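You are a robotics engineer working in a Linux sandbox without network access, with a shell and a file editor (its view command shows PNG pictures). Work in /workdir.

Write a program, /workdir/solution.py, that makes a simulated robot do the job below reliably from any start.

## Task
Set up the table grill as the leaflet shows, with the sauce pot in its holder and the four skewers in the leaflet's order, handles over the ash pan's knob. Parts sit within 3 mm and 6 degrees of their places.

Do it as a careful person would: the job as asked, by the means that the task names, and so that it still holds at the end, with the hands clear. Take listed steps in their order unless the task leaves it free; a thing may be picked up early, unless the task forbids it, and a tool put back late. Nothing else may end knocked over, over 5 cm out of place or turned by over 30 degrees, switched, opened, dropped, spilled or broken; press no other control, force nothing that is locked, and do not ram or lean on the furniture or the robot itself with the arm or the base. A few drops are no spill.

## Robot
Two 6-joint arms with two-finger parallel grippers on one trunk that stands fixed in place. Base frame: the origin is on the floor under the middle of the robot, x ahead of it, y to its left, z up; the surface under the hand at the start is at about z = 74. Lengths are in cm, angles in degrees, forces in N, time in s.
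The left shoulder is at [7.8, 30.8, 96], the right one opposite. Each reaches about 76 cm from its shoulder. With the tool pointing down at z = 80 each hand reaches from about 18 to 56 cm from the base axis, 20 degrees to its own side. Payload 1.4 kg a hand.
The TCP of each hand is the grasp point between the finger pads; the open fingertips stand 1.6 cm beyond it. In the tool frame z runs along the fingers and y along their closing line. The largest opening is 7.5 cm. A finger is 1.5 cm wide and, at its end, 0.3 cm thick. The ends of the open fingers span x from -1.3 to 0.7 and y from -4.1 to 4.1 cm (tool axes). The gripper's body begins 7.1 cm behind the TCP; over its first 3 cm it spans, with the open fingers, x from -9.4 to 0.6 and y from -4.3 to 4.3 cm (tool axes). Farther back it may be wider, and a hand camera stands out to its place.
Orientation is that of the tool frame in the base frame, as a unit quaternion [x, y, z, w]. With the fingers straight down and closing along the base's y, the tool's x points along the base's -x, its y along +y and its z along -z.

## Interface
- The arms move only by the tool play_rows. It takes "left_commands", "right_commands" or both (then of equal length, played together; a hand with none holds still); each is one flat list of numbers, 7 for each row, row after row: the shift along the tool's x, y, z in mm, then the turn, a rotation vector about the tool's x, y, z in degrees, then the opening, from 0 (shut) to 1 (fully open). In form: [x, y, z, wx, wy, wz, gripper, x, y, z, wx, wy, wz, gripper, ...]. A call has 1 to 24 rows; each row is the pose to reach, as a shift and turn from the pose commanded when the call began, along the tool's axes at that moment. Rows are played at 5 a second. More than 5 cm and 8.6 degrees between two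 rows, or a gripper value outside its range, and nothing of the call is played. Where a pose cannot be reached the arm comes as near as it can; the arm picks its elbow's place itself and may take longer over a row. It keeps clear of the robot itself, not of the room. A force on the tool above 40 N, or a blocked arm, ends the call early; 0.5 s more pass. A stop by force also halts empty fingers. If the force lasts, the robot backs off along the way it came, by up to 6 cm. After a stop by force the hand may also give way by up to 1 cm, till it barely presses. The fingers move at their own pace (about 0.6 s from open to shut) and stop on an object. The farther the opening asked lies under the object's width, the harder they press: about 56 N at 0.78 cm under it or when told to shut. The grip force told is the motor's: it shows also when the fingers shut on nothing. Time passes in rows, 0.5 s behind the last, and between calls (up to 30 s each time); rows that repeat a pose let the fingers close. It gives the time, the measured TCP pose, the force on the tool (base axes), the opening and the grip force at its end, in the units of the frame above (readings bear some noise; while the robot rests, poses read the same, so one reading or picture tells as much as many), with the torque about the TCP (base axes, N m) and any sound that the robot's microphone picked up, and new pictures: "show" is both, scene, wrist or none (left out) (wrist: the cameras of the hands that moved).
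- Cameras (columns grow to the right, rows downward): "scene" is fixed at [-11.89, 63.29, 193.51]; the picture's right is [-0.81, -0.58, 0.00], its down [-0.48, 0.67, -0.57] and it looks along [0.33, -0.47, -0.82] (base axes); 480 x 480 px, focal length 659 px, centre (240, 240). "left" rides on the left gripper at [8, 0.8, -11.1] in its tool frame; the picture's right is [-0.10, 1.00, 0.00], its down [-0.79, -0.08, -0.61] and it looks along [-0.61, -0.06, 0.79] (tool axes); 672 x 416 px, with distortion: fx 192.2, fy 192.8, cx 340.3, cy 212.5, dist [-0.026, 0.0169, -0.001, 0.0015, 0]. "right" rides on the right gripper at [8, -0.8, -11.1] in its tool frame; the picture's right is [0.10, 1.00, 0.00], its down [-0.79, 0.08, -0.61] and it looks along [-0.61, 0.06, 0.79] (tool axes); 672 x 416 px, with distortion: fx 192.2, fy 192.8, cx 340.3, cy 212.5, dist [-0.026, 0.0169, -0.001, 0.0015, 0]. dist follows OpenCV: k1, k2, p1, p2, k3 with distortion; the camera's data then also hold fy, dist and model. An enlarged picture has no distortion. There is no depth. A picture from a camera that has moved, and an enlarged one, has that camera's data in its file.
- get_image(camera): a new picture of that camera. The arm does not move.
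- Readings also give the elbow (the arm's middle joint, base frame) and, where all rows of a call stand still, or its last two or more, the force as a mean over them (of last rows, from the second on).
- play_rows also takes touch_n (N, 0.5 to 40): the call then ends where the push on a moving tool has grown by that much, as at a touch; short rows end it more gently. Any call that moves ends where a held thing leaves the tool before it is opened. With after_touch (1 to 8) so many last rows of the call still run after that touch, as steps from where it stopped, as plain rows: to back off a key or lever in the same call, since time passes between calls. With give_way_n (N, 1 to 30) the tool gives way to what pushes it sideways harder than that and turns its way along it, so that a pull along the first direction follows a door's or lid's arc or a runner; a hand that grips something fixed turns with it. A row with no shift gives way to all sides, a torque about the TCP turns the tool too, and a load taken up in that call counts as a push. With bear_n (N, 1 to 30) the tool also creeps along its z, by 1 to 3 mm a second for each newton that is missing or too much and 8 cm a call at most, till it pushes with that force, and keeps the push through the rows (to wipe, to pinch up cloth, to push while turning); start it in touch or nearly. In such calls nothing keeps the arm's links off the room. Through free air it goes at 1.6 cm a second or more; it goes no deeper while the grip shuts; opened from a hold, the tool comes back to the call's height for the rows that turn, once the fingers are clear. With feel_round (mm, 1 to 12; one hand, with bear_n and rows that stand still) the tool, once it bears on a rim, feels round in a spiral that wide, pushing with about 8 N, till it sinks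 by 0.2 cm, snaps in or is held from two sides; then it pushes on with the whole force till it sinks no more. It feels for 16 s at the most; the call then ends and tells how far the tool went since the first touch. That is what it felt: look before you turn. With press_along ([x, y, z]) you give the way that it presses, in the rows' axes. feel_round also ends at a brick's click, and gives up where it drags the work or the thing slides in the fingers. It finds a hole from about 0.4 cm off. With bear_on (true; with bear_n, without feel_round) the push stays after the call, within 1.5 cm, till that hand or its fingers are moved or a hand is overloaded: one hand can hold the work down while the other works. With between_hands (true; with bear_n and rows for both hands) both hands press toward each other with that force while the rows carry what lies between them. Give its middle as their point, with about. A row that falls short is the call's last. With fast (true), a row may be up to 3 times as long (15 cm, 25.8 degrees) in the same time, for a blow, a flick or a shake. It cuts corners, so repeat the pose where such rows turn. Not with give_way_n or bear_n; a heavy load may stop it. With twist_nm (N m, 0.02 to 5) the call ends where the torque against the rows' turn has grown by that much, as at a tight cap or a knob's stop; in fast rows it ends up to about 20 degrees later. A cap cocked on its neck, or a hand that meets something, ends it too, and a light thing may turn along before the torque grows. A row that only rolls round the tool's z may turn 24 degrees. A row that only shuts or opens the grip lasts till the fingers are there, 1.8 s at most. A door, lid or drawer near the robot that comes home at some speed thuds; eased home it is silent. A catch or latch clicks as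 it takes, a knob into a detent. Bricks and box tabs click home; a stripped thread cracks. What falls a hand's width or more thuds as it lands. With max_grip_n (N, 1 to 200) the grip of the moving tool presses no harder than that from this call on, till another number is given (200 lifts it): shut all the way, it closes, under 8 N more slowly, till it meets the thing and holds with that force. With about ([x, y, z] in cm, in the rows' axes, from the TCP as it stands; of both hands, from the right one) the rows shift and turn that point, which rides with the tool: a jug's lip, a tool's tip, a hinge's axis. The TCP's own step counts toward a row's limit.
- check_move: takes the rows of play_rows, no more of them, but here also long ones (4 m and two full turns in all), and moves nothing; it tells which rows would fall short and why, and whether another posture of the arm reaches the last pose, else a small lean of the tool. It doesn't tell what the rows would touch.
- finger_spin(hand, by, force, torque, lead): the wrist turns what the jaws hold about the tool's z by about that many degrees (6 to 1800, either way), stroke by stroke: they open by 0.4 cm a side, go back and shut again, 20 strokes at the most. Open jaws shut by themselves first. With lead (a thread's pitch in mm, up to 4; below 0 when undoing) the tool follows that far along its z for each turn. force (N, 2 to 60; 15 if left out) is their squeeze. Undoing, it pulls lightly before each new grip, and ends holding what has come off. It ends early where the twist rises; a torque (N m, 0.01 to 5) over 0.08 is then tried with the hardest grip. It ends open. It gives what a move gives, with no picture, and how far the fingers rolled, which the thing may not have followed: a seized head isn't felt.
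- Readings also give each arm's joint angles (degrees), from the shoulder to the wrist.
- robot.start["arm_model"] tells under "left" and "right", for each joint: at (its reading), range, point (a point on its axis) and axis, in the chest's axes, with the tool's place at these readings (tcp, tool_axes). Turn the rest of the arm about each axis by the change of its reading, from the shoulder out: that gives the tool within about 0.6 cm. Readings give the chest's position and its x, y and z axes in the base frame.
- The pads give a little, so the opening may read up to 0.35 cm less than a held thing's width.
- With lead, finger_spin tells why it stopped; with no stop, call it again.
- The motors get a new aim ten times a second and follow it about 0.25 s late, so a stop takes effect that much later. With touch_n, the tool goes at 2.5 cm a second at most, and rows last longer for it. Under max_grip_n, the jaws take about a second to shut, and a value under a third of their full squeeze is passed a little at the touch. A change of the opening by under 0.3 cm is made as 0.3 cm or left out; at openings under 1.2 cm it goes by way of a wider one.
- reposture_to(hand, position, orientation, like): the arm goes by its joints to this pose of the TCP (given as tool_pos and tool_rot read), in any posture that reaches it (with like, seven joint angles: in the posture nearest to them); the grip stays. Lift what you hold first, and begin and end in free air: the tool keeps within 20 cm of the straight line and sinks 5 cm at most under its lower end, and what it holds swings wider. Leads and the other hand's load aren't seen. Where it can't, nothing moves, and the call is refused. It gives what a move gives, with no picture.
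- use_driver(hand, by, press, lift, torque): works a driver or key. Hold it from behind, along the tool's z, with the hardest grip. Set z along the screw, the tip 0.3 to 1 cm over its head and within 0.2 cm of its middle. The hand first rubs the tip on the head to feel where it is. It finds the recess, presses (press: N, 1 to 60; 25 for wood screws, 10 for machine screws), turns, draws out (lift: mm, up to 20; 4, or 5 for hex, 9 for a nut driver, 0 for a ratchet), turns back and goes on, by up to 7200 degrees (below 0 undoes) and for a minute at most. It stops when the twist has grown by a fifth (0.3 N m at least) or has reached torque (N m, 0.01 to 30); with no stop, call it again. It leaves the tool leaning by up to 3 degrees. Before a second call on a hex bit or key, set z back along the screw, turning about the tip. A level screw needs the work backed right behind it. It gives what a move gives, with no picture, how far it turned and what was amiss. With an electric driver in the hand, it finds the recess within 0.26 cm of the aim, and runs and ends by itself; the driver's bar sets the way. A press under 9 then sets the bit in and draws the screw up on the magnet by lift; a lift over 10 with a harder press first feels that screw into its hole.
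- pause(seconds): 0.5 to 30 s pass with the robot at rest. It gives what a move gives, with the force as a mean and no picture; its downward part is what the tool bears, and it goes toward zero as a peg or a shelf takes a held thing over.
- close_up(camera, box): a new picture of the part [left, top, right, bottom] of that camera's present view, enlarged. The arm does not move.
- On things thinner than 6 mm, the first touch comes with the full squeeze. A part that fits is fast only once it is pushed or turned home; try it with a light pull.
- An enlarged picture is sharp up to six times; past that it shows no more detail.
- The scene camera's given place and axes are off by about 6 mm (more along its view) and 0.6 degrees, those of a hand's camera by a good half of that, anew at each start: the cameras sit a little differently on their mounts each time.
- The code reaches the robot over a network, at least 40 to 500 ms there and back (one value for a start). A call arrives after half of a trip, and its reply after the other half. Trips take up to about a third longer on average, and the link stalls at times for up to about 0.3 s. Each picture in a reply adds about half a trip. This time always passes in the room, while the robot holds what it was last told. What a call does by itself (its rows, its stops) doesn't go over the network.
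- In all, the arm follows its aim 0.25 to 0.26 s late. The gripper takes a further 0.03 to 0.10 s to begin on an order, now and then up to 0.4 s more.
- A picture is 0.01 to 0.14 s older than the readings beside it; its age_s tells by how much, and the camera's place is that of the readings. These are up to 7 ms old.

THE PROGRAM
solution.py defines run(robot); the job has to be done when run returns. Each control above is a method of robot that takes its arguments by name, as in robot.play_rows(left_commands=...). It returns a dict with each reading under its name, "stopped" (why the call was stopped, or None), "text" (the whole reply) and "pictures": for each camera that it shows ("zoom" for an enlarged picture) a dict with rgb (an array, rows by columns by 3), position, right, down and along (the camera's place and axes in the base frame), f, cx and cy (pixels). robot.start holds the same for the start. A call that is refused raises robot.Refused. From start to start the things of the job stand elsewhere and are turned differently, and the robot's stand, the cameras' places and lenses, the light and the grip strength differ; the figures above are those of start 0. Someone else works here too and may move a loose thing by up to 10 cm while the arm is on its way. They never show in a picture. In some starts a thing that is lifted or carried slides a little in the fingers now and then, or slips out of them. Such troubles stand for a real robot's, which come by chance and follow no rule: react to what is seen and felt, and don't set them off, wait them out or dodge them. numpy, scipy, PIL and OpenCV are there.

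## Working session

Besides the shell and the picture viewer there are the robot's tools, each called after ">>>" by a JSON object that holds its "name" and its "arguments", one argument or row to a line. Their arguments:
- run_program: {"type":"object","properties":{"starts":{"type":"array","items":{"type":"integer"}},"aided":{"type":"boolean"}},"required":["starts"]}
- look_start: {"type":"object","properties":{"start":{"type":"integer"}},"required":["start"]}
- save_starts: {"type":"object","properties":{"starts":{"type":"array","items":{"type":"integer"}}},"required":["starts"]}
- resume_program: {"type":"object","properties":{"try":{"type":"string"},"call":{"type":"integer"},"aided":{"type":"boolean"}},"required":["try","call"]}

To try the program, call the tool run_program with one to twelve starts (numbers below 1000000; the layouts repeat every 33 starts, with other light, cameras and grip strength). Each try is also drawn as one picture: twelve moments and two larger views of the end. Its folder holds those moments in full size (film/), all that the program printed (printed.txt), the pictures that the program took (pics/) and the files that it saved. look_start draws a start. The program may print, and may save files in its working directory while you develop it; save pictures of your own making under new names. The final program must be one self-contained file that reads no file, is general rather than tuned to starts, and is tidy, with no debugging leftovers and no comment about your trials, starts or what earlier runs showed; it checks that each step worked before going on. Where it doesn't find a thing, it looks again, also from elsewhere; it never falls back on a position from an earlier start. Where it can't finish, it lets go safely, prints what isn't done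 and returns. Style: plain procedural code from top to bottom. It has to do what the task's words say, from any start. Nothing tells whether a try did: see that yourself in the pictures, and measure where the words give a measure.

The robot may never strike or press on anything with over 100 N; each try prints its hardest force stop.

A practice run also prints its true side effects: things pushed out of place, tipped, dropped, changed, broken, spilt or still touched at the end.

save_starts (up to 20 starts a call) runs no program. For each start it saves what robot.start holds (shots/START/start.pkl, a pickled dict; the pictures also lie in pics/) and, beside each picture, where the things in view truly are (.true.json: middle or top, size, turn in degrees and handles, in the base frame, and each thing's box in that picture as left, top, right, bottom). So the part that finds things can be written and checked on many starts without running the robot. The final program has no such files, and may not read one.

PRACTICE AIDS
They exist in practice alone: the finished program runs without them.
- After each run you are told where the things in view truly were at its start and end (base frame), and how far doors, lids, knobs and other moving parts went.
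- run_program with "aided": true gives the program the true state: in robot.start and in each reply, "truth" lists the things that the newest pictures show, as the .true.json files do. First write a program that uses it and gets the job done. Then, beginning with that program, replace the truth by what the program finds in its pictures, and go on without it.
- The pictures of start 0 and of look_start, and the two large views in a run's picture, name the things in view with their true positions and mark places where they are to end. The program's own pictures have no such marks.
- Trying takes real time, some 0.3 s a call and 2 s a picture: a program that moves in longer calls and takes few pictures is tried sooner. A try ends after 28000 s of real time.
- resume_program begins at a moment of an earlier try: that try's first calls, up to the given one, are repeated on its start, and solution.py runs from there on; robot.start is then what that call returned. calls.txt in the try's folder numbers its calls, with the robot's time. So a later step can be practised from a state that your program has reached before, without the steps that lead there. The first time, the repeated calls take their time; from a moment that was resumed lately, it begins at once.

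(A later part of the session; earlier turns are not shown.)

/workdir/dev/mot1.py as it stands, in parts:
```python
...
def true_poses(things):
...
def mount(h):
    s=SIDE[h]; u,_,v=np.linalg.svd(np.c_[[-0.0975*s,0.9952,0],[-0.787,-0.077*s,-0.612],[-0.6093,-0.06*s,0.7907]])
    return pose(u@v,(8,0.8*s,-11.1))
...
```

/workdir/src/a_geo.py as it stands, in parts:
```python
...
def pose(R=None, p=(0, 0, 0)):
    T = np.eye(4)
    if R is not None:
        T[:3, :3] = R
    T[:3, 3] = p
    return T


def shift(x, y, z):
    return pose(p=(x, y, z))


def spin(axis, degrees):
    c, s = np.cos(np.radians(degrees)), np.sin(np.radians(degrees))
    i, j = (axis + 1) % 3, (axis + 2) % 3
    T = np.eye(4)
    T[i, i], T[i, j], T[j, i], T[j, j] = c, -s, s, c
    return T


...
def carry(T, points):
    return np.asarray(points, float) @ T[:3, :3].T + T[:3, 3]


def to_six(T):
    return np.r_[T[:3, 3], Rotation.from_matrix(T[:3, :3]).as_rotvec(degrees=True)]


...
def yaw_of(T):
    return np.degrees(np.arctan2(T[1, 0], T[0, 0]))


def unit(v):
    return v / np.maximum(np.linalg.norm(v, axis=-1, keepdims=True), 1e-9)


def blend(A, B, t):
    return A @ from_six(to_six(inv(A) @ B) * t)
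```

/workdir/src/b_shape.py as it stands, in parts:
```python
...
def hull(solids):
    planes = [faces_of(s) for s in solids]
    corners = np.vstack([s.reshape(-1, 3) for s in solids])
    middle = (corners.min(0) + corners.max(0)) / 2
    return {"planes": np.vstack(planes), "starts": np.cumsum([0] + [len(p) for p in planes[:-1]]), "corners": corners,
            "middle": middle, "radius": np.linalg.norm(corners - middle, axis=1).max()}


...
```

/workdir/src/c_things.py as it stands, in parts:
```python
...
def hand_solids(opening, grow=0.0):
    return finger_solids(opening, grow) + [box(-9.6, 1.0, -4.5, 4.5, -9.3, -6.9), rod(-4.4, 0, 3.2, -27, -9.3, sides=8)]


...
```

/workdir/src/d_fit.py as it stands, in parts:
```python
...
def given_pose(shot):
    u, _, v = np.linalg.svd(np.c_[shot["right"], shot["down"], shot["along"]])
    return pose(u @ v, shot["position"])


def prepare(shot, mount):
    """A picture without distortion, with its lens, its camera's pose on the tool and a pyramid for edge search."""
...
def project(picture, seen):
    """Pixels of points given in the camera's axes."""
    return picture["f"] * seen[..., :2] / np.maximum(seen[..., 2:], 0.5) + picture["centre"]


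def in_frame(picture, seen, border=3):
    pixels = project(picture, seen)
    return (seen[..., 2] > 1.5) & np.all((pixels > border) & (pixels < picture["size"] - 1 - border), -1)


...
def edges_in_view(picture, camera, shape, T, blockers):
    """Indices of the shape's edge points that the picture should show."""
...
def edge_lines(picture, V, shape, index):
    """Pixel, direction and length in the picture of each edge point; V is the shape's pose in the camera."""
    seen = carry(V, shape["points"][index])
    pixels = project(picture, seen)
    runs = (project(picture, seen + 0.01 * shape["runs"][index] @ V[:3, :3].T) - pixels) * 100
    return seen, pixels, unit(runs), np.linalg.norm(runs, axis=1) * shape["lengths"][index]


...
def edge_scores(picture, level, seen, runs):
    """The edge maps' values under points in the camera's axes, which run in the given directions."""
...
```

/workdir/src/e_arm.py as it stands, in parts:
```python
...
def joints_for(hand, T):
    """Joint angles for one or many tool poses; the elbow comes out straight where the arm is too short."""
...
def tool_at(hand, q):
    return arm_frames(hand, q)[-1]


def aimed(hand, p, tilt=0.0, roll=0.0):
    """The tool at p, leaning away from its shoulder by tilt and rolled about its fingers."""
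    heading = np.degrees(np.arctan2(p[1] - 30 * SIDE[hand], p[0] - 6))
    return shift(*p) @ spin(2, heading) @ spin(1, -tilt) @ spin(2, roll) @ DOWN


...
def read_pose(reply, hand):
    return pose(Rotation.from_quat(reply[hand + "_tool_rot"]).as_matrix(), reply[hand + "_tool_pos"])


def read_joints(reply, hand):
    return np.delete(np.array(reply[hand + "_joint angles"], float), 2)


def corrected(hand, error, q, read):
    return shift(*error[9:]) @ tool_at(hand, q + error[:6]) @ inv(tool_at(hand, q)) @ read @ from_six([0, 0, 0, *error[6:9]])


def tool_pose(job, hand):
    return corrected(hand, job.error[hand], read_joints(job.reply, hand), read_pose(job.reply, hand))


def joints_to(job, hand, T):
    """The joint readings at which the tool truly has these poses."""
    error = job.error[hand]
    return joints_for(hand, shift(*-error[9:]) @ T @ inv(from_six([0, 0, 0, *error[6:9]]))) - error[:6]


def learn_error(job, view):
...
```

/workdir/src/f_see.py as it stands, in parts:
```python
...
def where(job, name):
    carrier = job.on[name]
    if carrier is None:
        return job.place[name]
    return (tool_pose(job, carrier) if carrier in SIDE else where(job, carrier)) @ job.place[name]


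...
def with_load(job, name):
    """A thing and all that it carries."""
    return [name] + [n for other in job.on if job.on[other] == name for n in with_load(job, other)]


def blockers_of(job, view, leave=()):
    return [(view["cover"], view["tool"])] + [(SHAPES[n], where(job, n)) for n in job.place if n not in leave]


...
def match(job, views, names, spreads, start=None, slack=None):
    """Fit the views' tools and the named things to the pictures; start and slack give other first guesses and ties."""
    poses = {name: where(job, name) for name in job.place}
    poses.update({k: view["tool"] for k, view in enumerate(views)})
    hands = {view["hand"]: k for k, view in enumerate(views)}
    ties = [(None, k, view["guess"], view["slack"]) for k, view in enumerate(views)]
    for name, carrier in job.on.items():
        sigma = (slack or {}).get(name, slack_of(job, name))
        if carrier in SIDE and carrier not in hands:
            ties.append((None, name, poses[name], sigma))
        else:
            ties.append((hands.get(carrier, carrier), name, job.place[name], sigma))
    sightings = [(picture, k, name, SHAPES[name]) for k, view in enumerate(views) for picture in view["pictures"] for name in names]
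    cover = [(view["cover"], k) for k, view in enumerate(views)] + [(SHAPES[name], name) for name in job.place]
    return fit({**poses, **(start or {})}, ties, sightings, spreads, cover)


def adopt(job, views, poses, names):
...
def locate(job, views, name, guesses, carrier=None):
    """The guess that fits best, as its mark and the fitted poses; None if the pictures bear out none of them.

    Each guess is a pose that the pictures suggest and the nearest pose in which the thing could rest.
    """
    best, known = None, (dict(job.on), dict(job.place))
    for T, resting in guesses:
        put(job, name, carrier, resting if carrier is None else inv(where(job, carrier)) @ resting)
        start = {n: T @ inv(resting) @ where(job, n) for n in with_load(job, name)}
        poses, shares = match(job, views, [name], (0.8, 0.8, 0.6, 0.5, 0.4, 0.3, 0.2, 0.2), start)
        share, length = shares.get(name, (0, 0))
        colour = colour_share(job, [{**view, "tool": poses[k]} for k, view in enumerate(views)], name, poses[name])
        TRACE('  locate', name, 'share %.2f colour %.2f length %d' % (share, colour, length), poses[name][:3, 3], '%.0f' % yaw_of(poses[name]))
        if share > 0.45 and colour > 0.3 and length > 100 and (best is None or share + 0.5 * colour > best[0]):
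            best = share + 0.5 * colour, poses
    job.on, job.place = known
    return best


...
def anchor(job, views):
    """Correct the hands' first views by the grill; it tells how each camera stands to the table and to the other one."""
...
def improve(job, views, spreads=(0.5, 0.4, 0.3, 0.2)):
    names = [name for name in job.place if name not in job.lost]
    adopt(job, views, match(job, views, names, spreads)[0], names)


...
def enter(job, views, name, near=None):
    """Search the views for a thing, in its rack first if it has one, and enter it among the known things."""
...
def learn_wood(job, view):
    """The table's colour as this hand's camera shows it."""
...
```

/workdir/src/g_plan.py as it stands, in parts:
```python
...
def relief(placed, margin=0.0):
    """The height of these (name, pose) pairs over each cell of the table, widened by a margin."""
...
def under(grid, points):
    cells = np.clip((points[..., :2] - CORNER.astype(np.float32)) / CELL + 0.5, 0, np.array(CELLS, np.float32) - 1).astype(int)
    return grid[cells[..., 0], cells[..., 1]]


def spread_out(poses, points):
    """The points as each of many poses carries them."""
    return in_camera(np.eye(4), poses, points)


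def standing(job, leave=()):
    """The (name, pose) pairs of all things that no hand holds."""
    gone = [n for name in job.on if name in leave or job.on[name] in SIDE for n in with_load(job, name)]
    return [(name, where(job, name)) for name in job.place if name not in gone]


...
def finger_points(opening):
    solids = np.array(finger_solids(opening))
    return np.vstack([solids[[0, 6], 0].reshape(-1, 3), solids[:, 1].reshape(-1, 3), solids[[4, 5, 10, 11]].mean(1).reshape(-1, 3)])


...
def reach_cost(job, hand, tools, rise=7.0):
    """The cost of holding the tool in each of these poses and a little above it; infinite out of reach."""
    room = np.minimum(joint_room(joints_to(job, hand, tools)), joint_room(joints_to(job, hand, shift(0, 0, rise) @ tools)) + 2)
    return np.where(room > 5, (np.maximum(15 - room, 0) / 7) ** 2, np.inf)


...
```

```bash
cd /workdir/src; cat > h_move.py <<'E'
# ---------------------------------------------------------------- moving the arms
#
# job.aim[hand] is the pose last commanded. The joints stick within a band round their command; rocking the command across
# that band, by FRICTION degrees either way, makes them follow its middle.

FRICTION = np.array([0.45, 1.2, -1.0, -0.85, 0.62, 0.6])


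def held_by(job, hand):
    return next((name for name in job.on if job.on[name] == hand), None)


def play(job, hand, aims, **options):
    """Command these poses, one row each; a call that is stopped raises RuntimeError."""
    for first in range(0, len(aims), 24):
        batch = aims[first:first + 24]
        rows = [np.r_[to_six(inv(job.aim[hand]) @ T) * [10, 10, 10, 1, 1, 1], job.opening[hand] / 7.5] for T in batch]
        job.reply = job.robot.play_rows(**{hand + "_commands": np.ravel(rows).tolist()}, **options)
        job.aim[hand] = batch[-1]
        if job.reply["stopped"]:
            job.aim[hand] = read_pose(job.reply, hand)
            raise RuntimeError(f"the {hand} arm was stopped: {job.reply['stopped']}")


def aim_for(job, hand, T):
    """The command that brings the tool truly to this pose, or near it within the joints' limits."""
    return tool_at(hand, np.clip(joints_to(job, hand, T), LOW + 2, HIGH - 2))


def between(A, B, pace, turn):
    distance, angle = gap(A, B)
    count = int(max(distance / pace, angle / turn)) + 1
    return [blend(A, B, (k + 1) / count) for k in range(count)]


def rocked(hand, aims, sizes):
    signs = np.where(np.arange(len(aims)) % 4 < 2, 1.0, -1.0)
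    return [tool_at(hand, joints_for(hand, T) + sign * size * FRICTION) for T, sign, size in zip(aims, signs, sizes)] + aims[-1:]


def settle(job, hand):
    """Bring a hand in free air to rest in the middle of its joints' bands."""
    play(job, hand, rocked(hand, [job.aim[hand]] * 16, np.linspace(1.7, 0.8, 16)))
    job.aim[hand] = read_pose(job.reply, hand)


def glide_to_aim(job, hand, aim, pace=0.3, rock=1.15):
    path = between(job.aim[hand], aim, pace, 3 * pace)
    play(job, hand, rocked(hand, path + [aim] * 10, np.r_[np.full(len(path), rock), np.linspace(rock + 0.1, 0.8, 10)]))


def glide(job, hand, T, pace=0.3):
    """Move the tool slowly and exactly along a straight line to a true pose."""
    glide_to_aim(job, hand, aim_for(job, hand, T), pace)


def set_fingers(job, hand, opening, force=60):
    job.opening[hand] = opening
    play(job, hand, [job.aim[hand]] * 3, max_grip_n=force)
    return job.reply[hand + "_opening"]


def travel(job, hand, T):
    """Take the hand and what it holds to a true pose, over everything that stands in the way."""
    load, start = held_by(job, hand), tool_pose(job, hand)
    points = np.vstack([BODY, finger_points(7.5)] + ([carry(job.place[load], SKIN[load])] if load else []))
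    a, b = joints_to(job, hand, start), joints_to(job, hand, T)
    path = np.array([corrected(hand, job.error[hand], q, tool_at(hand, q)) for q in np.linspace(a, b, int(np.abs(b - a).max() / 2.5) + 2)])
    points = spread_out(path, points)
    lifts = np.maximum(under(relief(standing(job), 2.4), points) + 3.5 - points[..., 2], 0).max(1)
    lifts = np.minimum(np.maximum.accumulate(lifts), np.maximum.accumulate(lifts[::-1])[::-1])
    lifts = np.max([lifts, np.r_[lifts[1:], 0], np.r_[0, lifts[:-1]]], 0)
    aims = [job.aim[hand]]
    for k, P in enumerate([shift(0, 0, lift) @ P for lift, P in zip(lifts, path)] + [T]):
        aims += between(aims[-1], aim_for(job, hand, P), 2.0 if k in (0, len(path)) else 3.5, 6.0)
        aims += aims[-1:] * 2 * (k in (0, len(path) - 1))
    play(job, hand, aims[1:])


def stand_aside(job, hand):
    T = aimed(hand, (22, 50 * SIDE[hand], 100))
    if gap(tool_pose(job, hand), T)[0] > 6:
        travel(job, hand, T)


def go(job, hand, T):
    stand_aside(job, OTHER[hand])
    travel(job, hand, T)
    settle(job, hand)
E
cat > i_look.py <<'E'
# ---------------------------------------------------------------- looking

TILES = ([0, 0, 336, 208], [336, 0, 672, 208])


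def zoom(job, hand, window):
    return job.robot.close_up(camera=hand, box=[int(side) for side in window])["pictures"]["zoom"]


def take_view(job, hand, windows, whole=True):
    shots = ([job.robot.get_image(camera=hand)["pictures"][hand]] if whole else []) + [zoom(job, hand, window) for window in windows]
    read, joints = given_pose(shots[0]) @ inv(job.given_mount[hand]), read_joints(job.reply, hand)
    tool = corrected(hand, job.error[hand], joints, read)
    return {"hand": hand, "read": read, "joints": joints, "tool": tool, "guess": tool, "slack": (0.6, 0.6, 0.6, 1.5, 1.5, 1.5),
            "cover": hull(hand_solids(job.reply[hand + "_opening"], 0.25)), "pictures": [prepare(shot, job.mount[hand]) for shot in shots]}


def window_on(job, hand, points, least=170):
    """The part of the hand's picture that shows these points."""
    pixels = project(job.lens[hand], carry(inv(tool_pose(job, hand) @ job.mount[hand]), points))
    low, high = np.clip([pixels.min(0) - 12, pixels.max(0) + 12], 0, [672, 416])
    size = np.array([1, 416 / 672]) * np.clip(np.max((high - low) * [1, 672 / 416]), least, 400)
    corner = np.clip((low + high - size) / 2, 0, [672, 416] - size)
    return [*corner, *(corner + size)]


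def outline_points(job, hand, names):
    """Points on the named things that the hand does not hide from its camera."""
    tool = tool_pose(job, hand)
    points = np.vstack([carry(where(job, name), SKIN[name]) for name in names])
    seen = carry(inv(tool @ job.mount[hand]), points)
    shown = in_frame(job.lens[hand], seen) & (seen[:, 1] < 0.25 * seen[:, 2])
    return points[shown] if shown.any() else points


def align(job, view):
    """Turn the view so that the edges of the things on the table lie about where its first picture has edges."""
    picture, rows = view["pictures"][0], []
    camera = view["tool"] @ picture["mount"]
    for name, T in standing(job, job.lost):
        index = edges_in_view(picture, camera, SHAPES[name], T, blockers_of(job, view, [name]))
        seen, _, _, lengths = edge_lines(picture, inv(camera) @ T, SHAPES[name], index)
        rows.append(np.c_[seen, SHAPES[name]["runs"][index] @ (inv(camera) @ T)[:3, :3].T, lengths * (0.3 if name == "grate" else 1)])
    rows = np.vstack(rows)
    if len(rows) < 40:
        return
    rows = rows[np.searchsorted(np.cumsum(rows[:, 6]), (np.arange(400) + 0.5) / 400 * rows[:, 6].sum())]
    steps = np.arange(-4, 4.1, 0.5)
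    turns = np.array(list(itertools.product(steps, steps, (-2, -1, 0, 1, 2))))
    R = Rotation.from_rotvec(turns, degrees=True).as_matrix()
    scores = edge_scores(picture, 1, rows[:, :3] @ R, rows[:, 3:6] @ R).mean(1) - 0.002 * np.sum(turns ** 2, 1)
    view["tool"] = camera @ pose(R[scores.argmax()]) @ inv(picture["mount"])


def look(job, hand, focus):
    """Improve all poses by a new view with a close-up of the focus; things that are not where they were are sought in it.

    Returns the names of the things that it shows in their known places.
    """
    view = take_view(job, hand, [window_on(job, hand, outline_points(job, hand, focus))])
    align(job, view)
    names = [name for name in job.place if name not in job.lost]
    poses, shares = match(job, [view], names, (0.5, 0.4, 0.3, 0.25, 0.2, 0.15, 0.1, 0.08))
    seen = [name for name in shares if shares[name][0] > (0.3 if name in RAILS else 0.45)]
    missed = [name for name in shares if name not in seen and shares[name][1] > (150 if name in focus else 500)]
    if missed:
        view["tool"] = poses[0]
        poses, _ = match(job, [view], seen, (0.3, 0.2, 0.1, 0.08))
    adopt(job, [view], poses, seen)
    learn_error(job, view)
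    TRACE_LOOK(job, view, shares, focus)
    for name in missed:
        if job.on[name] is None:
            job.lost.update(with_load(job, name))
            seek(job, [view], name)
    return seen


def seek(job, views, name):
    """Search the views for a lost thing near its last place, and for what it carried."""
    if enter(job, views, name, job.place.get(name) if job.on.get(name) is None else where(job, name)):
        job.lost -= set(with_load(job, name))
    return name in job.place and name not in job.lost


def viewpoint(job, target, turn=0):
    """The hand and the tool's pose for a good view of a point on the table; turn picks among several."""
    hand = "left" if (target[1] > -4) != (turn % 3 == 2 and abs(target[1]) < 25) else "right"
    away = unit(np.r_[target[:2] - [6, 30 * SIDE[hand]], 0])
    tools = np.array([aimed(hand, np.r_[(target - away * back)[:2], z], tilt, (0, 30, 0, -30)[turn % 4])
                      for back in np.arange(-4, 40, 4.0) for z in (96, 100, 104) for tilt in (0, 10, 20, 30)])
    seen = (np.linalg.inv(tools @ job.mount[hand]) @ np.r_[target, 1])[:, :3]
    points = spread_out(tools, np.vstack([BODY, finger_points(7.5)]))
    cost = np.abs(seen[:, 1] / seen[:, 2] + 0.33) * 8 + np.abs(np.linalg.norm(seen, axis=1) - 36) / 8 + reach_cost(job, hand, tools, 0)
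    cost[(under(relief(standing(job), 4), points) > points[..., 2] - 3).any(1)] = np.inf
    return hand, tools[cost.argmin()]


def search(job, name):
    """Look for a thing from several sides: round its last place if it had one, and else all over the table."""
    last = [where(job, name)[:3, 3] * [1, 1, 0] + [0, 0, TABLE]] * 3 if name in job.place else []
    for turn, target in enumerate(last + [np.array([x, y, TABLE]) for x, y in ((45, -45), (45, -8), (45, 30), (65, 15), (65, -30), (30, -20))]):
        hand, T = viewpoint(job, target, turn if turn < len(last) else 0)
        job.opening[hand] = 7.5
        go(job, hand, T)
        view = take_view(job, hand, TILES)
        align(job, view)
        improve(job, [view], (0.8, 0.6, 0.5, 0.4, 0.3, 0.2))
        learn_error(job, view)
        if enter(job, [view], name) if turn >= len(last) else seek(job, [view], name):
            job.lost -= set(with_load(job, name))
            return
    raise RuntimeError(f"the {name} is not to be found")


def learn_mount(job, hand, pictures):
    """Where the camera truly sits on the hand, from close-ups of the open fingertips."""
    ties = [(None, "tool", np.eye(4), [0.001] * 6), (None, "tips", np.eye(4), (0.3, 0.3, 0.3, 0.05, 0.05, 0.05))]
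    poses, shares = fit({"tool": np.eye(4), "tips": np.eye(4)}, ties, [(picture, "tool", "tips", FINGERTIPS) for picture in pictures],
                        (0.35, 0.3, 0.25, 0.2, 0.15, 0.1, 0.07, 0.05))
    TRACE('mount', hand, to_six(poses["tips"]), shares)
    if shares["tips"][0] > 0.4:
        job.mount[hand] = inv(poses["tips"]) @ job.mount[hand]


def survey(job, sideways=26):
    """Find the things from two poses of each hand. Returns the views."""
    near, far = [], []
    for hand in SIDE:
        views, tips = [], []
        for x, z, tilt in ((27, 105, 12), (42, 108, 24)):
            go(job, hand, shift(x, sideways * SIDE[hand], z) @ spin(1, -tilt) @ DOWN)
            views.append(take_view(job, hand, TILES, False))
            tips.append(prepare(zoom(job, hand, [230, 160, 450, 296]), job.mount[hand]))
        learn_mount(job, hand, tips)
        for picture in views[0]["pictures"] + views[1]["pictures"]:
            picture["mount"] = job.mount[hand]
        learn_wood(job, views[0])
        near.append({**views[0], "slack": (0.7, 0.7, 0.7, 3, 3, 3)})
        far.append(views[1])
    TRACE_SAVE('survey', job, (near, far))
    return take_in(job, near, far)


def take_in(job, near, far):
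    views = anchor(job, near)
    if views:
        improve(job, views)
        for view in views:
            learn_error(job, view)
        for view in far:
            if view["hand"] in job.last_seen_at:
                view["tool"] = view["guess"] = corrected(view["hand"], job.error[view["hand"]], view["joints"], view["read"])
                align(job, view)
                views.append(view)
        improve(job, views, (0.8, 0.8, 0.6, 0.4, 0.3, 0.2))
        enter(job, views, "grill", job.place["grill"])
        for name in ("ash pan", "rail stand", "skewer rest", "grate", "pot", "leaflet", *RAILS, *FOODS):
            enter(job, views, name)
    return views
E
python3 - <<'E'
import re
p='/workdir/src/f_see.py';s=open(p).read()
s=s.replace('''    hands = {view["hand"]: k for k, view in enumerate(views)}
    ties = [(None, k, view["guess"], view["slack"]) for k, view in enumerate(views)]
''','''    hands = {view["hand"]: k for k, view in enumerate(views)}
    poses.update({name: poses[hands[hand]] @ job.place[name] for name, hand in job.on.items() if hand in hands})
    ties = [(None, k, view["guess"], view["slack"]) for k, view in enumerate(views)]
''')
s=s.replace('''if share > 0.45 and colour > 0.3 and length > 100''','''if share > (0.4 if name in RAILS else 0.52) and colour > 0.3 and length > 100''')
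open(p,'w').write(s)
E
cat > /workdir/dev/trace.py <<'E'
# development only
import pickle as _pk, time as _tm, sys as _sys, copy as _cp
_sys.path.insert(0,'/workdir/dev')
np.set_printoptions(precision=2,suppress=True,linewidth=220)
_T0=_tm.time(); _N=[0]; _TRUTH={}; _CALLS=[0]; _JOB=[None]
def TRACE(*a):
    t=_JOB[0].reply['t'] if _JOB[0] else 0
    open('trace.txt','a').write('[%d %.0f %.0f] '%(_CALLS[0],t,_tm.time()-_T0)+' '.join(('%.2f'%x if isinstance(x,(float,np.floating)) else str(x)) for x in a)+'\n')
class _Spy:
    def __init__(s,r): s.r=r; s.start=r.start; s.Refused=r.Refused
    def __getattr__(s,k):
        def f(**kw):
            _CALLS[0]+=1; r=getattr(s.r,k)(**kw)
            if r.get('truth') is not None and k=='get_image': _TRUTH['now']=r['truth']
            if r.get('sound'): TRACE('SOUND',r['sound'])
            elif k=='play_rows':
                extra=[l for l in r['text'].split('\n') if l and not l.startswith(('t:','left_','right_','chest'))]
                if extra: TRACE('TEXT',extra)
            return r
        return f
def TRACE_START(job): job.robot=_Spy(job.robot); _JOB[0]=job
def _slim(v): return {**v,'pictures':[{k:x for k,x in p.items() if k in('rgb','f','centre','mount','size')} for p in v['pictures']]}
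def _state(job): return {k:_cp.deepcopy(v) for k,v in vars(job).items() if k not in('robot','reply','lens')}|{'reply':{k:v for k,v in job.reply.items() if k not in('pictures',)},'lens':{h:{k:p[k] for k in('f','centre','size')} for h,p in job.lens.items()}}
def TRACE_SAVE(tag,job,views):
    _pk.dump((_state(job),[[_slim(v) for v in vs] for vs in views],_TRUTH.get('now')),open(f'{tag}.pkl','wb'))
def TRACE_STATE(job,tag): _pk.dump(_state(job),open(f'state_{_CALLS[0]}.pkl','wb')); TRACE('STATE',tag)
def TRACE_LOOK(job,view,shares,focus):
    from mot1 import true_poses
    _N[0]+=1; o=''
    tr=_TRUTH.get('now')
    if tr:
        W=true_poses(tr); ref=[n for n in focus if n in W and n not in RAILS and job.on[n] not in SIDE]
        for n in focus:
            for t in tr:
                if ref and n!=ref[0]:
                    for m,T in true_poses([t]).items():
                        if (m==n or (m in RAILS and n in RAILS)):
                            X=inv(W[ref[0]])@T; Y=inv(where(job,ref[0]))@where(job,n)
                            mid=np.r_[SHAPES[n]['middle'],1]; c=(inv(W[ref[0]])@np.r_[t['centre'],1])[:3]; d=(Y@mid)[:3]-c
                            if np.linalg.norm(d)<2.5: o+=f' | {n} true {c} err {d} yaw {(yaw_of(Y)-yaw_of(X)+90)%180-90:.1f} tilt {t["tilt"]} est {np.degrees(np.arccos(min(1,Y[2,2]))):.1f}'
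    TRACE('look',_N[0],view['hand'][0],'corr %.2f %.1f'%gap(view['guess'],view['tool']),' '.join('%s%s %.2f/%d'%('*'*(n in focus),n[:5],*shares[n]) for n in shares if n in focus or (shares[n][0]<0.5 and shares[n][1]>200)),o)
    st=_state(job); v=_slim(view)
    for p in v['pictures']: p['rgb']=cv2.imencode('.jpg',p['rgb'],[1,95])[1]
    _pk.dump((st,v,tr),open(f'look{_N[0]}.pkl','wb'))
E
cat > /workdir/dev/build.py <<'E'
import glob,sys,re
final='final' in sys.argv
parts=[open(f).read().strip('\n') for f in sorted(glob.glob('/workdir/src/*.py'))]
extra=[a for a in sys.argv[1:] if a.endswith('.py')]
s='\n\n\n'.join(parts)+'\n'
if final: s=''.join(l for l in s.splitlines(True) if 'TRACE' not in l)
else: s+='\n\n'+open('/workdir/dev/trace.py').read()+''.join('\n'+open(f).read() for f in extra)
s=re.sub(r'\n{4,}','\n\n\n',s)
compile(s,'s','exec');open('/workdir/solution.py','w').write(s);print(len(s.splitlines()),'lines')
E
cat > /workdir/src/z_run.py <<'E'
def new_job(robot):
    start = robot.start
    job = SimpleNamespace(robot=robot, reply=start, on={}, place={}, lost=set(), wood={}, last_seen_at={}, order=None, table=None)
    job.aim = {hand: read_pose(start, hand) for hand in SIDE}
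    job.opening = {hand: 7.5 for hand in SIDE}
    job.error = {hand: np.zeros(12) for hand in SIDE}
    job.doubt = {hand: np.diag(ERROR_AT_FIRST ** 2) for hand in SIDE}
    job.given_mount = {hand: inv(job.aim[hand]) @ given_pose(start["pictures"][hand]) for hand in SIDE}
    job.mount = dict(job.given_mount)
    job.lens = {hand: prepare(start["pictures"][hand], job.mount[hand]) for hand in SIDE}
    TRACE_START(job)
    return job
E
cat > /workdir/dev/x_survey.py <<'E'
def run(robot):
    job=new_job(robot)
    views=survey(job)
    for n in job.place: TRACE(n,job.on[n],where(job,n)[:3,3],yaw_of(where(job,n)))
    print('missing',set(SHAPES)-set(job.place))
    if 'leaflet' in job.place:
        hand='right'
        P=carry(where(job,'leaflet')@BOARD,[(x,0,z) for x in (10,21) for z in (0,14)])
        v=take_view(job,hand,[window_on(job,hand,P,112)])
        align(job,v); improve(job,[v])
        TRACE_SAVE('leaf',job,[[v]])
E
cd /workdir; python3 dev/build.py dev/x_survey.py
```

```text
1475 lines
```

>>> {"name": "run_program", "arguments": {
  "starts": [0,4,13,14,23,28],
  "aided": true
}}

```text
start 0: the program ran to its end; ended at 53 s after 25 calls; force stops 0; side effects: none; picture: runs/013_start0/film.png
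truly, at the start (base frame, cm): table grill middle [45.3, -13.5, 78.6], turned -89.0 degrees; ash pan middle [34.4, 17.0, 75.4], turned -164.0 degrees; fire grate middle [65.2, 10.8, 75.6], turned 103.0 degrees; notched rail middle [35.1, 35.5, 77.4], turned 3.0 degrees; notched rail middle [35.3, 31.1, 77.4], turned 3.0 degrees; sausage skewer middle [42.1, -46.2, 77.3], turned -79.0 degrees; maize skewer middle [40.3, -36.7, 77.3], turned -79.0 degrees; pepper skewer middle [43.0, -50.9, 77.3], turned -79.0 degrees; cheese skewer middle [41.2, -41.4, 77.3], turned -79.0 degrees; sauce pot middle [28.0, -3.9, 76.2], turned 14.0 degrees; rail stand middle [35.2, 33.3, 75.0], turned -87.0 degrees; skewer rest middle [45.0, -43.2, 76.3], turned -79.0 degrees
truly, at the end (base frame, cm): table grill middle [45.3, -13.5, 78.6], turned -89.0 degrees; ash pan middle [34.4, 17.0, 75.4], turned -164.0 degrees; fire grate middle [65.2, 10.8, 75.6], turned 103.0 degrees; notched rail middle [35.1, 35.5, 77.4], turned 3.0 degrees; notched rail middle [35.3, 31.1, 77.4], turned 3.0 degrees; sausage skewer middle [42.1, -46.2, 77.3], turned -79.0 degrees; maize skewer middle [40.3, -36.7, 77.3], turned -79.0 degrees; pepper skewer middle [43.0, -50.9, 77.3], turned -79.0 degrees; cheese skewer middle [41.2, -41.4, 77.3], turned -79.0 degrees; sauce pot middle [28.0, -3.9, 76.2], turned 14.0 degrees; rail stand middle [35.2, 33.3, 75.0], turned -87.0 degrees; skewer rest middle [45.0, -43.2, 76.3], turned -79.0 degrees; leaflet middle [70.2, -38.1, 87.3], turned -88.0 degrees
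missing {'sausage', 'pepper', 'leaflet', 'skewer rest', 'cheese'}

start 4: the program ran to its end; ended at 51 s after 25 calls; force stops 0; side effects: none; picture: runs/013_start4/film.png
truly, at the start (base frame, cm): table grill middle [50.6, -23.6, 78.6], turned 82.0 degrees; ash pan middle [42.8, 4.4, 75.4], turned -80.0 degrees; fire grate middle [64.3, 3.1, 75.6], turned -9.0 degrees; notched rail middle [50.0, 23.5, 77.4], turned 0.0 degrees; notched rail middle [50.1, 19.1, 77.4], turned 0.0 degrees; sausage skewer middle [38.4, -57.4, 77.3], turned -88.0 degrees; maize skewer middle [38.0, -47.8, 77.3], turned -88.0 degrees; pepper skewer middle [38.5, -62.2, 77.3], turned -88.0 degrees; cheese skewer middle [38.2, -52.6, 77.3], turned -88.0 degrees; sauce pot middle [37.7, -15.6, 76.2], turned 89.0 degrees; rail stand middle [50.0, 21.3, 75.0], turned -90.0 degrees; skewer rest middle [41.7, -54.8, 76.3], turned -88.0 degrees
truly, at the end (base frame, cm): table grill middle [50.6, -23.6, 78.6], turned 82.0 degrees; ash pan middle [42.8, 4.4, 75.4], turned -80.0 degrees; fire grate middle [64.3, 3.1, 75.6], turned -9.0 degrees; notched rail middle [50.0, 23.5, 77.4], turned 0.0 degrees; notched rail middle [50.1, 19.1, 77.4], turned 0.0 degrees; sausage skewer middle [38.4, -57.4, 77.3], turned -88.0 degrees; maize skewer middle [38.0, -47.8, 77.3], turned -88.0 degrees; pepper skewer middle [38.5, -62.2, 77.3], turned -88.0 degrees; cheese skewer middle [38.2, -52.6, 77.3], turned -88.0 degrees; sauce pot middle [37.7, -15.6, 76.2], turned 89.0 degrees; skewer rest middle [41.7, -54.8, 76.3], turned -88.0 degrees
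missing {'skewer rest', 'cheese', 'leaflet'}

start 13: the program ran to its end; ended at 49 s after 23 calls; force stops 0; side effects: none; picture: runs/013_start13/film.png
truly, at the start (base frame, cm): table grill middle [48.4, -7.5, 78.6], turned 16.0 degrees; ash pan middle [40.6, 14.8, 75.4], turned -98.0 degrees; fire grate middle [59.9, 16.8, 75.6], turned -94.0 degrees; notched rail middle [56.7, 37.6, 77.4], turned -10.0 degrees; notched rail middle [55.9, 33.3, 77.4], turned -10.0 degrees; sausage skewer middle [47.8, -48.5, 77.3], turned -81.0 degrees; maize skewer middle [56.9, -30.2, 75.4], turned -113.0 degrees; pepper skewer middle [48.5, -53.3, 77.3], turned -81.0 degrees; cheese skewer middle [47.1, -43.8, 77.3], turned -81.0 degrees; sauce pot middle [38.7, -28.3, 76.2], turned 178.0 degrees; skewer rest middle [50.9, -45.6, 76.3], turned -81.0 degrees; rail stand middle [56.3, 35.4, 75.0], turned -100.0 degrees
truly, at the end (base frame, cm): table grill middle [48.4, -7.5, 78.6], turned 16.0 degrees; ash pan middle [40.6, 14.8, 75.4], turned -98.0 degrees; fire grate middle [59.9, 16.8, 75.6], turned -94.0 degrees; notched rail middle [56.7, 37.6, 77.4], turned -10.0 degrees; notched rail middle [55.9, 33.3, 77.4], turned -10.0 degrees; sausage skewer middle [47.8, -48.5, 77.3], turned -81.0 degrees; maize skewer middle [56.9, -30.2, 75.4], turned -113.0 degrees; pepper skewer middle [48.5, -53.3, 77.3], turned -81.0 degrees; cheese skewer middle [47.1, -43.8, 77.3], turned -81.0 degrees; sauce pot middle [38.7, -28.3, 76.2], turned 178.0 degrees; skewer rest middle [50.9, -45.6, 76.3], turned -81.0 degrees; rail stand middle [56.3, 35.4, 75.0], turned -100.0 degrees
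missing {'leaflet'}

start 14: the program ran to its end; ended at 54 s after 25 calls; force stops 0; side effects: none; picture: runs/013_start14/film.png
truly, at the start (base frame, cm): table grill middle [57.9, -12.0, 78.6], turned 89.0 degrees; ash pan middle [51.3, 19.7, 75.4], turned -74.0 degrees; fire grate middle [76.7, 15.3, 75.6], turned 87.0 degrees; notched rail middle [53.5, 38.1, 77.4], turned -4.0 degrees; notched rail middle [53.2, 33.7, 77.4], turned -4.0 degrees; sausage skewer middle [43.3, -45.6, 77.3], turned -80.0 degrees; maize skewer middle [41.6, -36.1, 77.3], turned -80.0 degrees; pepper skewer middle [44.1, -50.3, 77.3], turned -80.0 degrees; cheese skewer middle [42.4, -40.8, 77.3], turned -80.0 degrees; sauce pot middle [45.4, -17.7, 76.2], turned -29.0 degrees; skewer rest middle [46.2, -42.6, 76.3], turned -80.0 degrees; rail stand middle [53.4, 35.9, 75.0], turned -94.0 degrees
truly, at the end (base frame, cm): table grill middle [57.9, -12.0, 78.6], turned 89.0 degrees; ash pan middle [51.3, 19.7, 75.4], turned -74.0 degrees; fire grate middle [76.7, 15.3, 75.6], turned 87.0 degrees; notched rail middle [53.5, 38.1, 77.4], turned -4.0 degrees; notched rail middle [53.2, 33.7, 77.4], turned -4.0 degrees; sausage skewer middle [43.3, -45.6, 77.3], turned -80.0 degrees; maize skewer middle [41.6, -36.1, 77.3], turned -80.0 degrees; pepper skewer middle [44.1, -50.3, 77.3], turned -80.0 degrees; cheese skewer middle [42.4, -40.8, 77.3], turned -80.0 degrees; sauce pot middle [45.4, -17.7, 76.2], turned -29.0 degrees; skewer rest middle [46.2, -42.6, 76.3], turned -80.0 degrees; rail stand middle [53.4, 35.9, 75.0], turned -94.0 degrees
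missing {'cheese', 'maize', 'skewer rest', 'leaflet', 'grate'}

start 23: the program ran to its end; ended at 81 s after 27 calls; force stops 0; side effects: none; picture: runs/013_start23/film.png
truly, at the start (base frame, cm): table grill middle [42.2, -9.4, 78.6], turned 175.0 degrees; ash pan middle [32.0, 10.6, 75.4], turned -109.0 degrees; fire grate middle [59.7, 13.5, 75.6], turned -38.0 degrees; notched rail middle [43.6, 33.6, 77.4], turned 8.0 degrees; notched rail middle [44.3, 29.2, 77.4], turned 8.0 degrees; sausage skewer middle [30.6, -52.8, 77.3], turned -103.0 degrees; maize skewer middle [31.0, -29.5, 75.4], turned -48.0 degrees; pepper skewer middle [29.5, -57.4, 77.3], turned -103.0 degrees; cheese skewer middle [31.7, -48.1, 77.3], turned -103.0 degrees; sauce pot middle [50.2, -35.9, 76.2], turned -6.0 degrees; rail stand middle [43.9, 31.4, 75.0], turned -82.0 degrees; skewer rest middle [34.5, -51.2, 76.3], turned -103.0 degrees
truly, at the end (base frame, cm): table grill middle [42.2, -9.4, 78.6], turned 175.0 degrees; ash pan middle [32.0, 10.6, 75.4], turned -109.0 degrees; fire grate middle [59.7, 13.5, 75.6], turned -38.0 degrees; notched rail middle [43.6, 33.6, 77.4], turned 8.0 degrees; notched rail middle [44.3, 29.2, 77.4], turned 8.0 degrees; sausage skewer middle [30.6, -52.8, 77.3], turned -103.0 degrees; maize skewer middle [31.0, -29.5, 75.4], turned -48.0 degrees; pepper skewer middle [29.5, -57.4, 77.3], turned -103.0 degrees; cheese skewer middle [31.7, -48.1, 77.3], turned -103.0 degrees; sauce pot middle [50.2, -35.9, 76.2], turned -6.0 degrees; rail stand middle [43.9, 31.4, 75.0], turned -82.0 degrees; skewer rest middle [34.5, -51.2, 76.3], turned -103.0 degrees; leaflet middle [74.9, -36.6, 87.3], turned -78.0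 degrees
missing {'sausage', 'cheese', 'skewer rest'}

start 28: the program ran to its end; ended at 56 s after 25 calls; force stops 0; side effects: none; picture: runs/013_start28/film.png
truly, at the start (base frame, cm): table grill middle [46.1, -14.0, 78.6], turned -87.0 degrees; ash pan middle [40.5, 17.5, 75.4], turned -100.0 degrees; fire grate middle [65.2, 11.1, 75.6], turned -96.0 degrees; notched rail middle [52.3, 36.5, 77.4], turned 2.0 degrees; notched rail middle [52.5, 32.1, 77.4], turned 2.0 degrees; sausage skewer middle [36.7, -47.5, 77.3], turned -104.0 degrees; maize skewer middle [57.0, -20.1, 75.4], turned 179.0 degrees; pepper skewer middle [35.6, -52.2, 77.3], turned -104.0 degrees; cheese skewer middle [37.9, -42.8, 77.3], turned -104.0 degrees; sauce pot middle [30.5, -14.5, 76.2], turned -116.0 degrees; rail stand middle [52.4, 34.3, 75.0], turned -88.0 degrees; skewer rest middle [40.7, -46.0, 76.3], turned -104.0 degrees
truly, at the end (base frame, cm): table grill middle [46.1, -14.0, 78.6], turned -87.0 degrees; ash pan middle [40.5, 17.5, 75.4], turned -100.0 degrees; fire grate middle [65.2, 11.1, 75.6], turned -96.0 degrees; notched rail middle [52.3, 36.5, 77.4], turned 2.0 degrees; notched rail middle [52.5, 32.1, 77.4], turned 2.0 degrees; sausage skewer middle [36.7, -47.5, 77.3], turned -104.0 degrees; maize skewer middle [57.0, -20.1, 75.4], turned 179.0 degrees; pepper skewer middle [35.6, -52.2, 77.3], turned -104.0 degrees; cheese skewer middle [37.9, -42.8, 77.3], turned -104.0 degrees; sauce pot middle [30.5, -14.5, 76.2], turned -116.0 degrees; skewer rest middle [40.7, -46.0, 76.3], turned -104.0 degrees; rail stand middle [52.4, 34.3, 75.0], turned -88.0 degrees
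missing {'sausage', 'maize', 'cheese', 'skewer rest', 'leaflet'}
```

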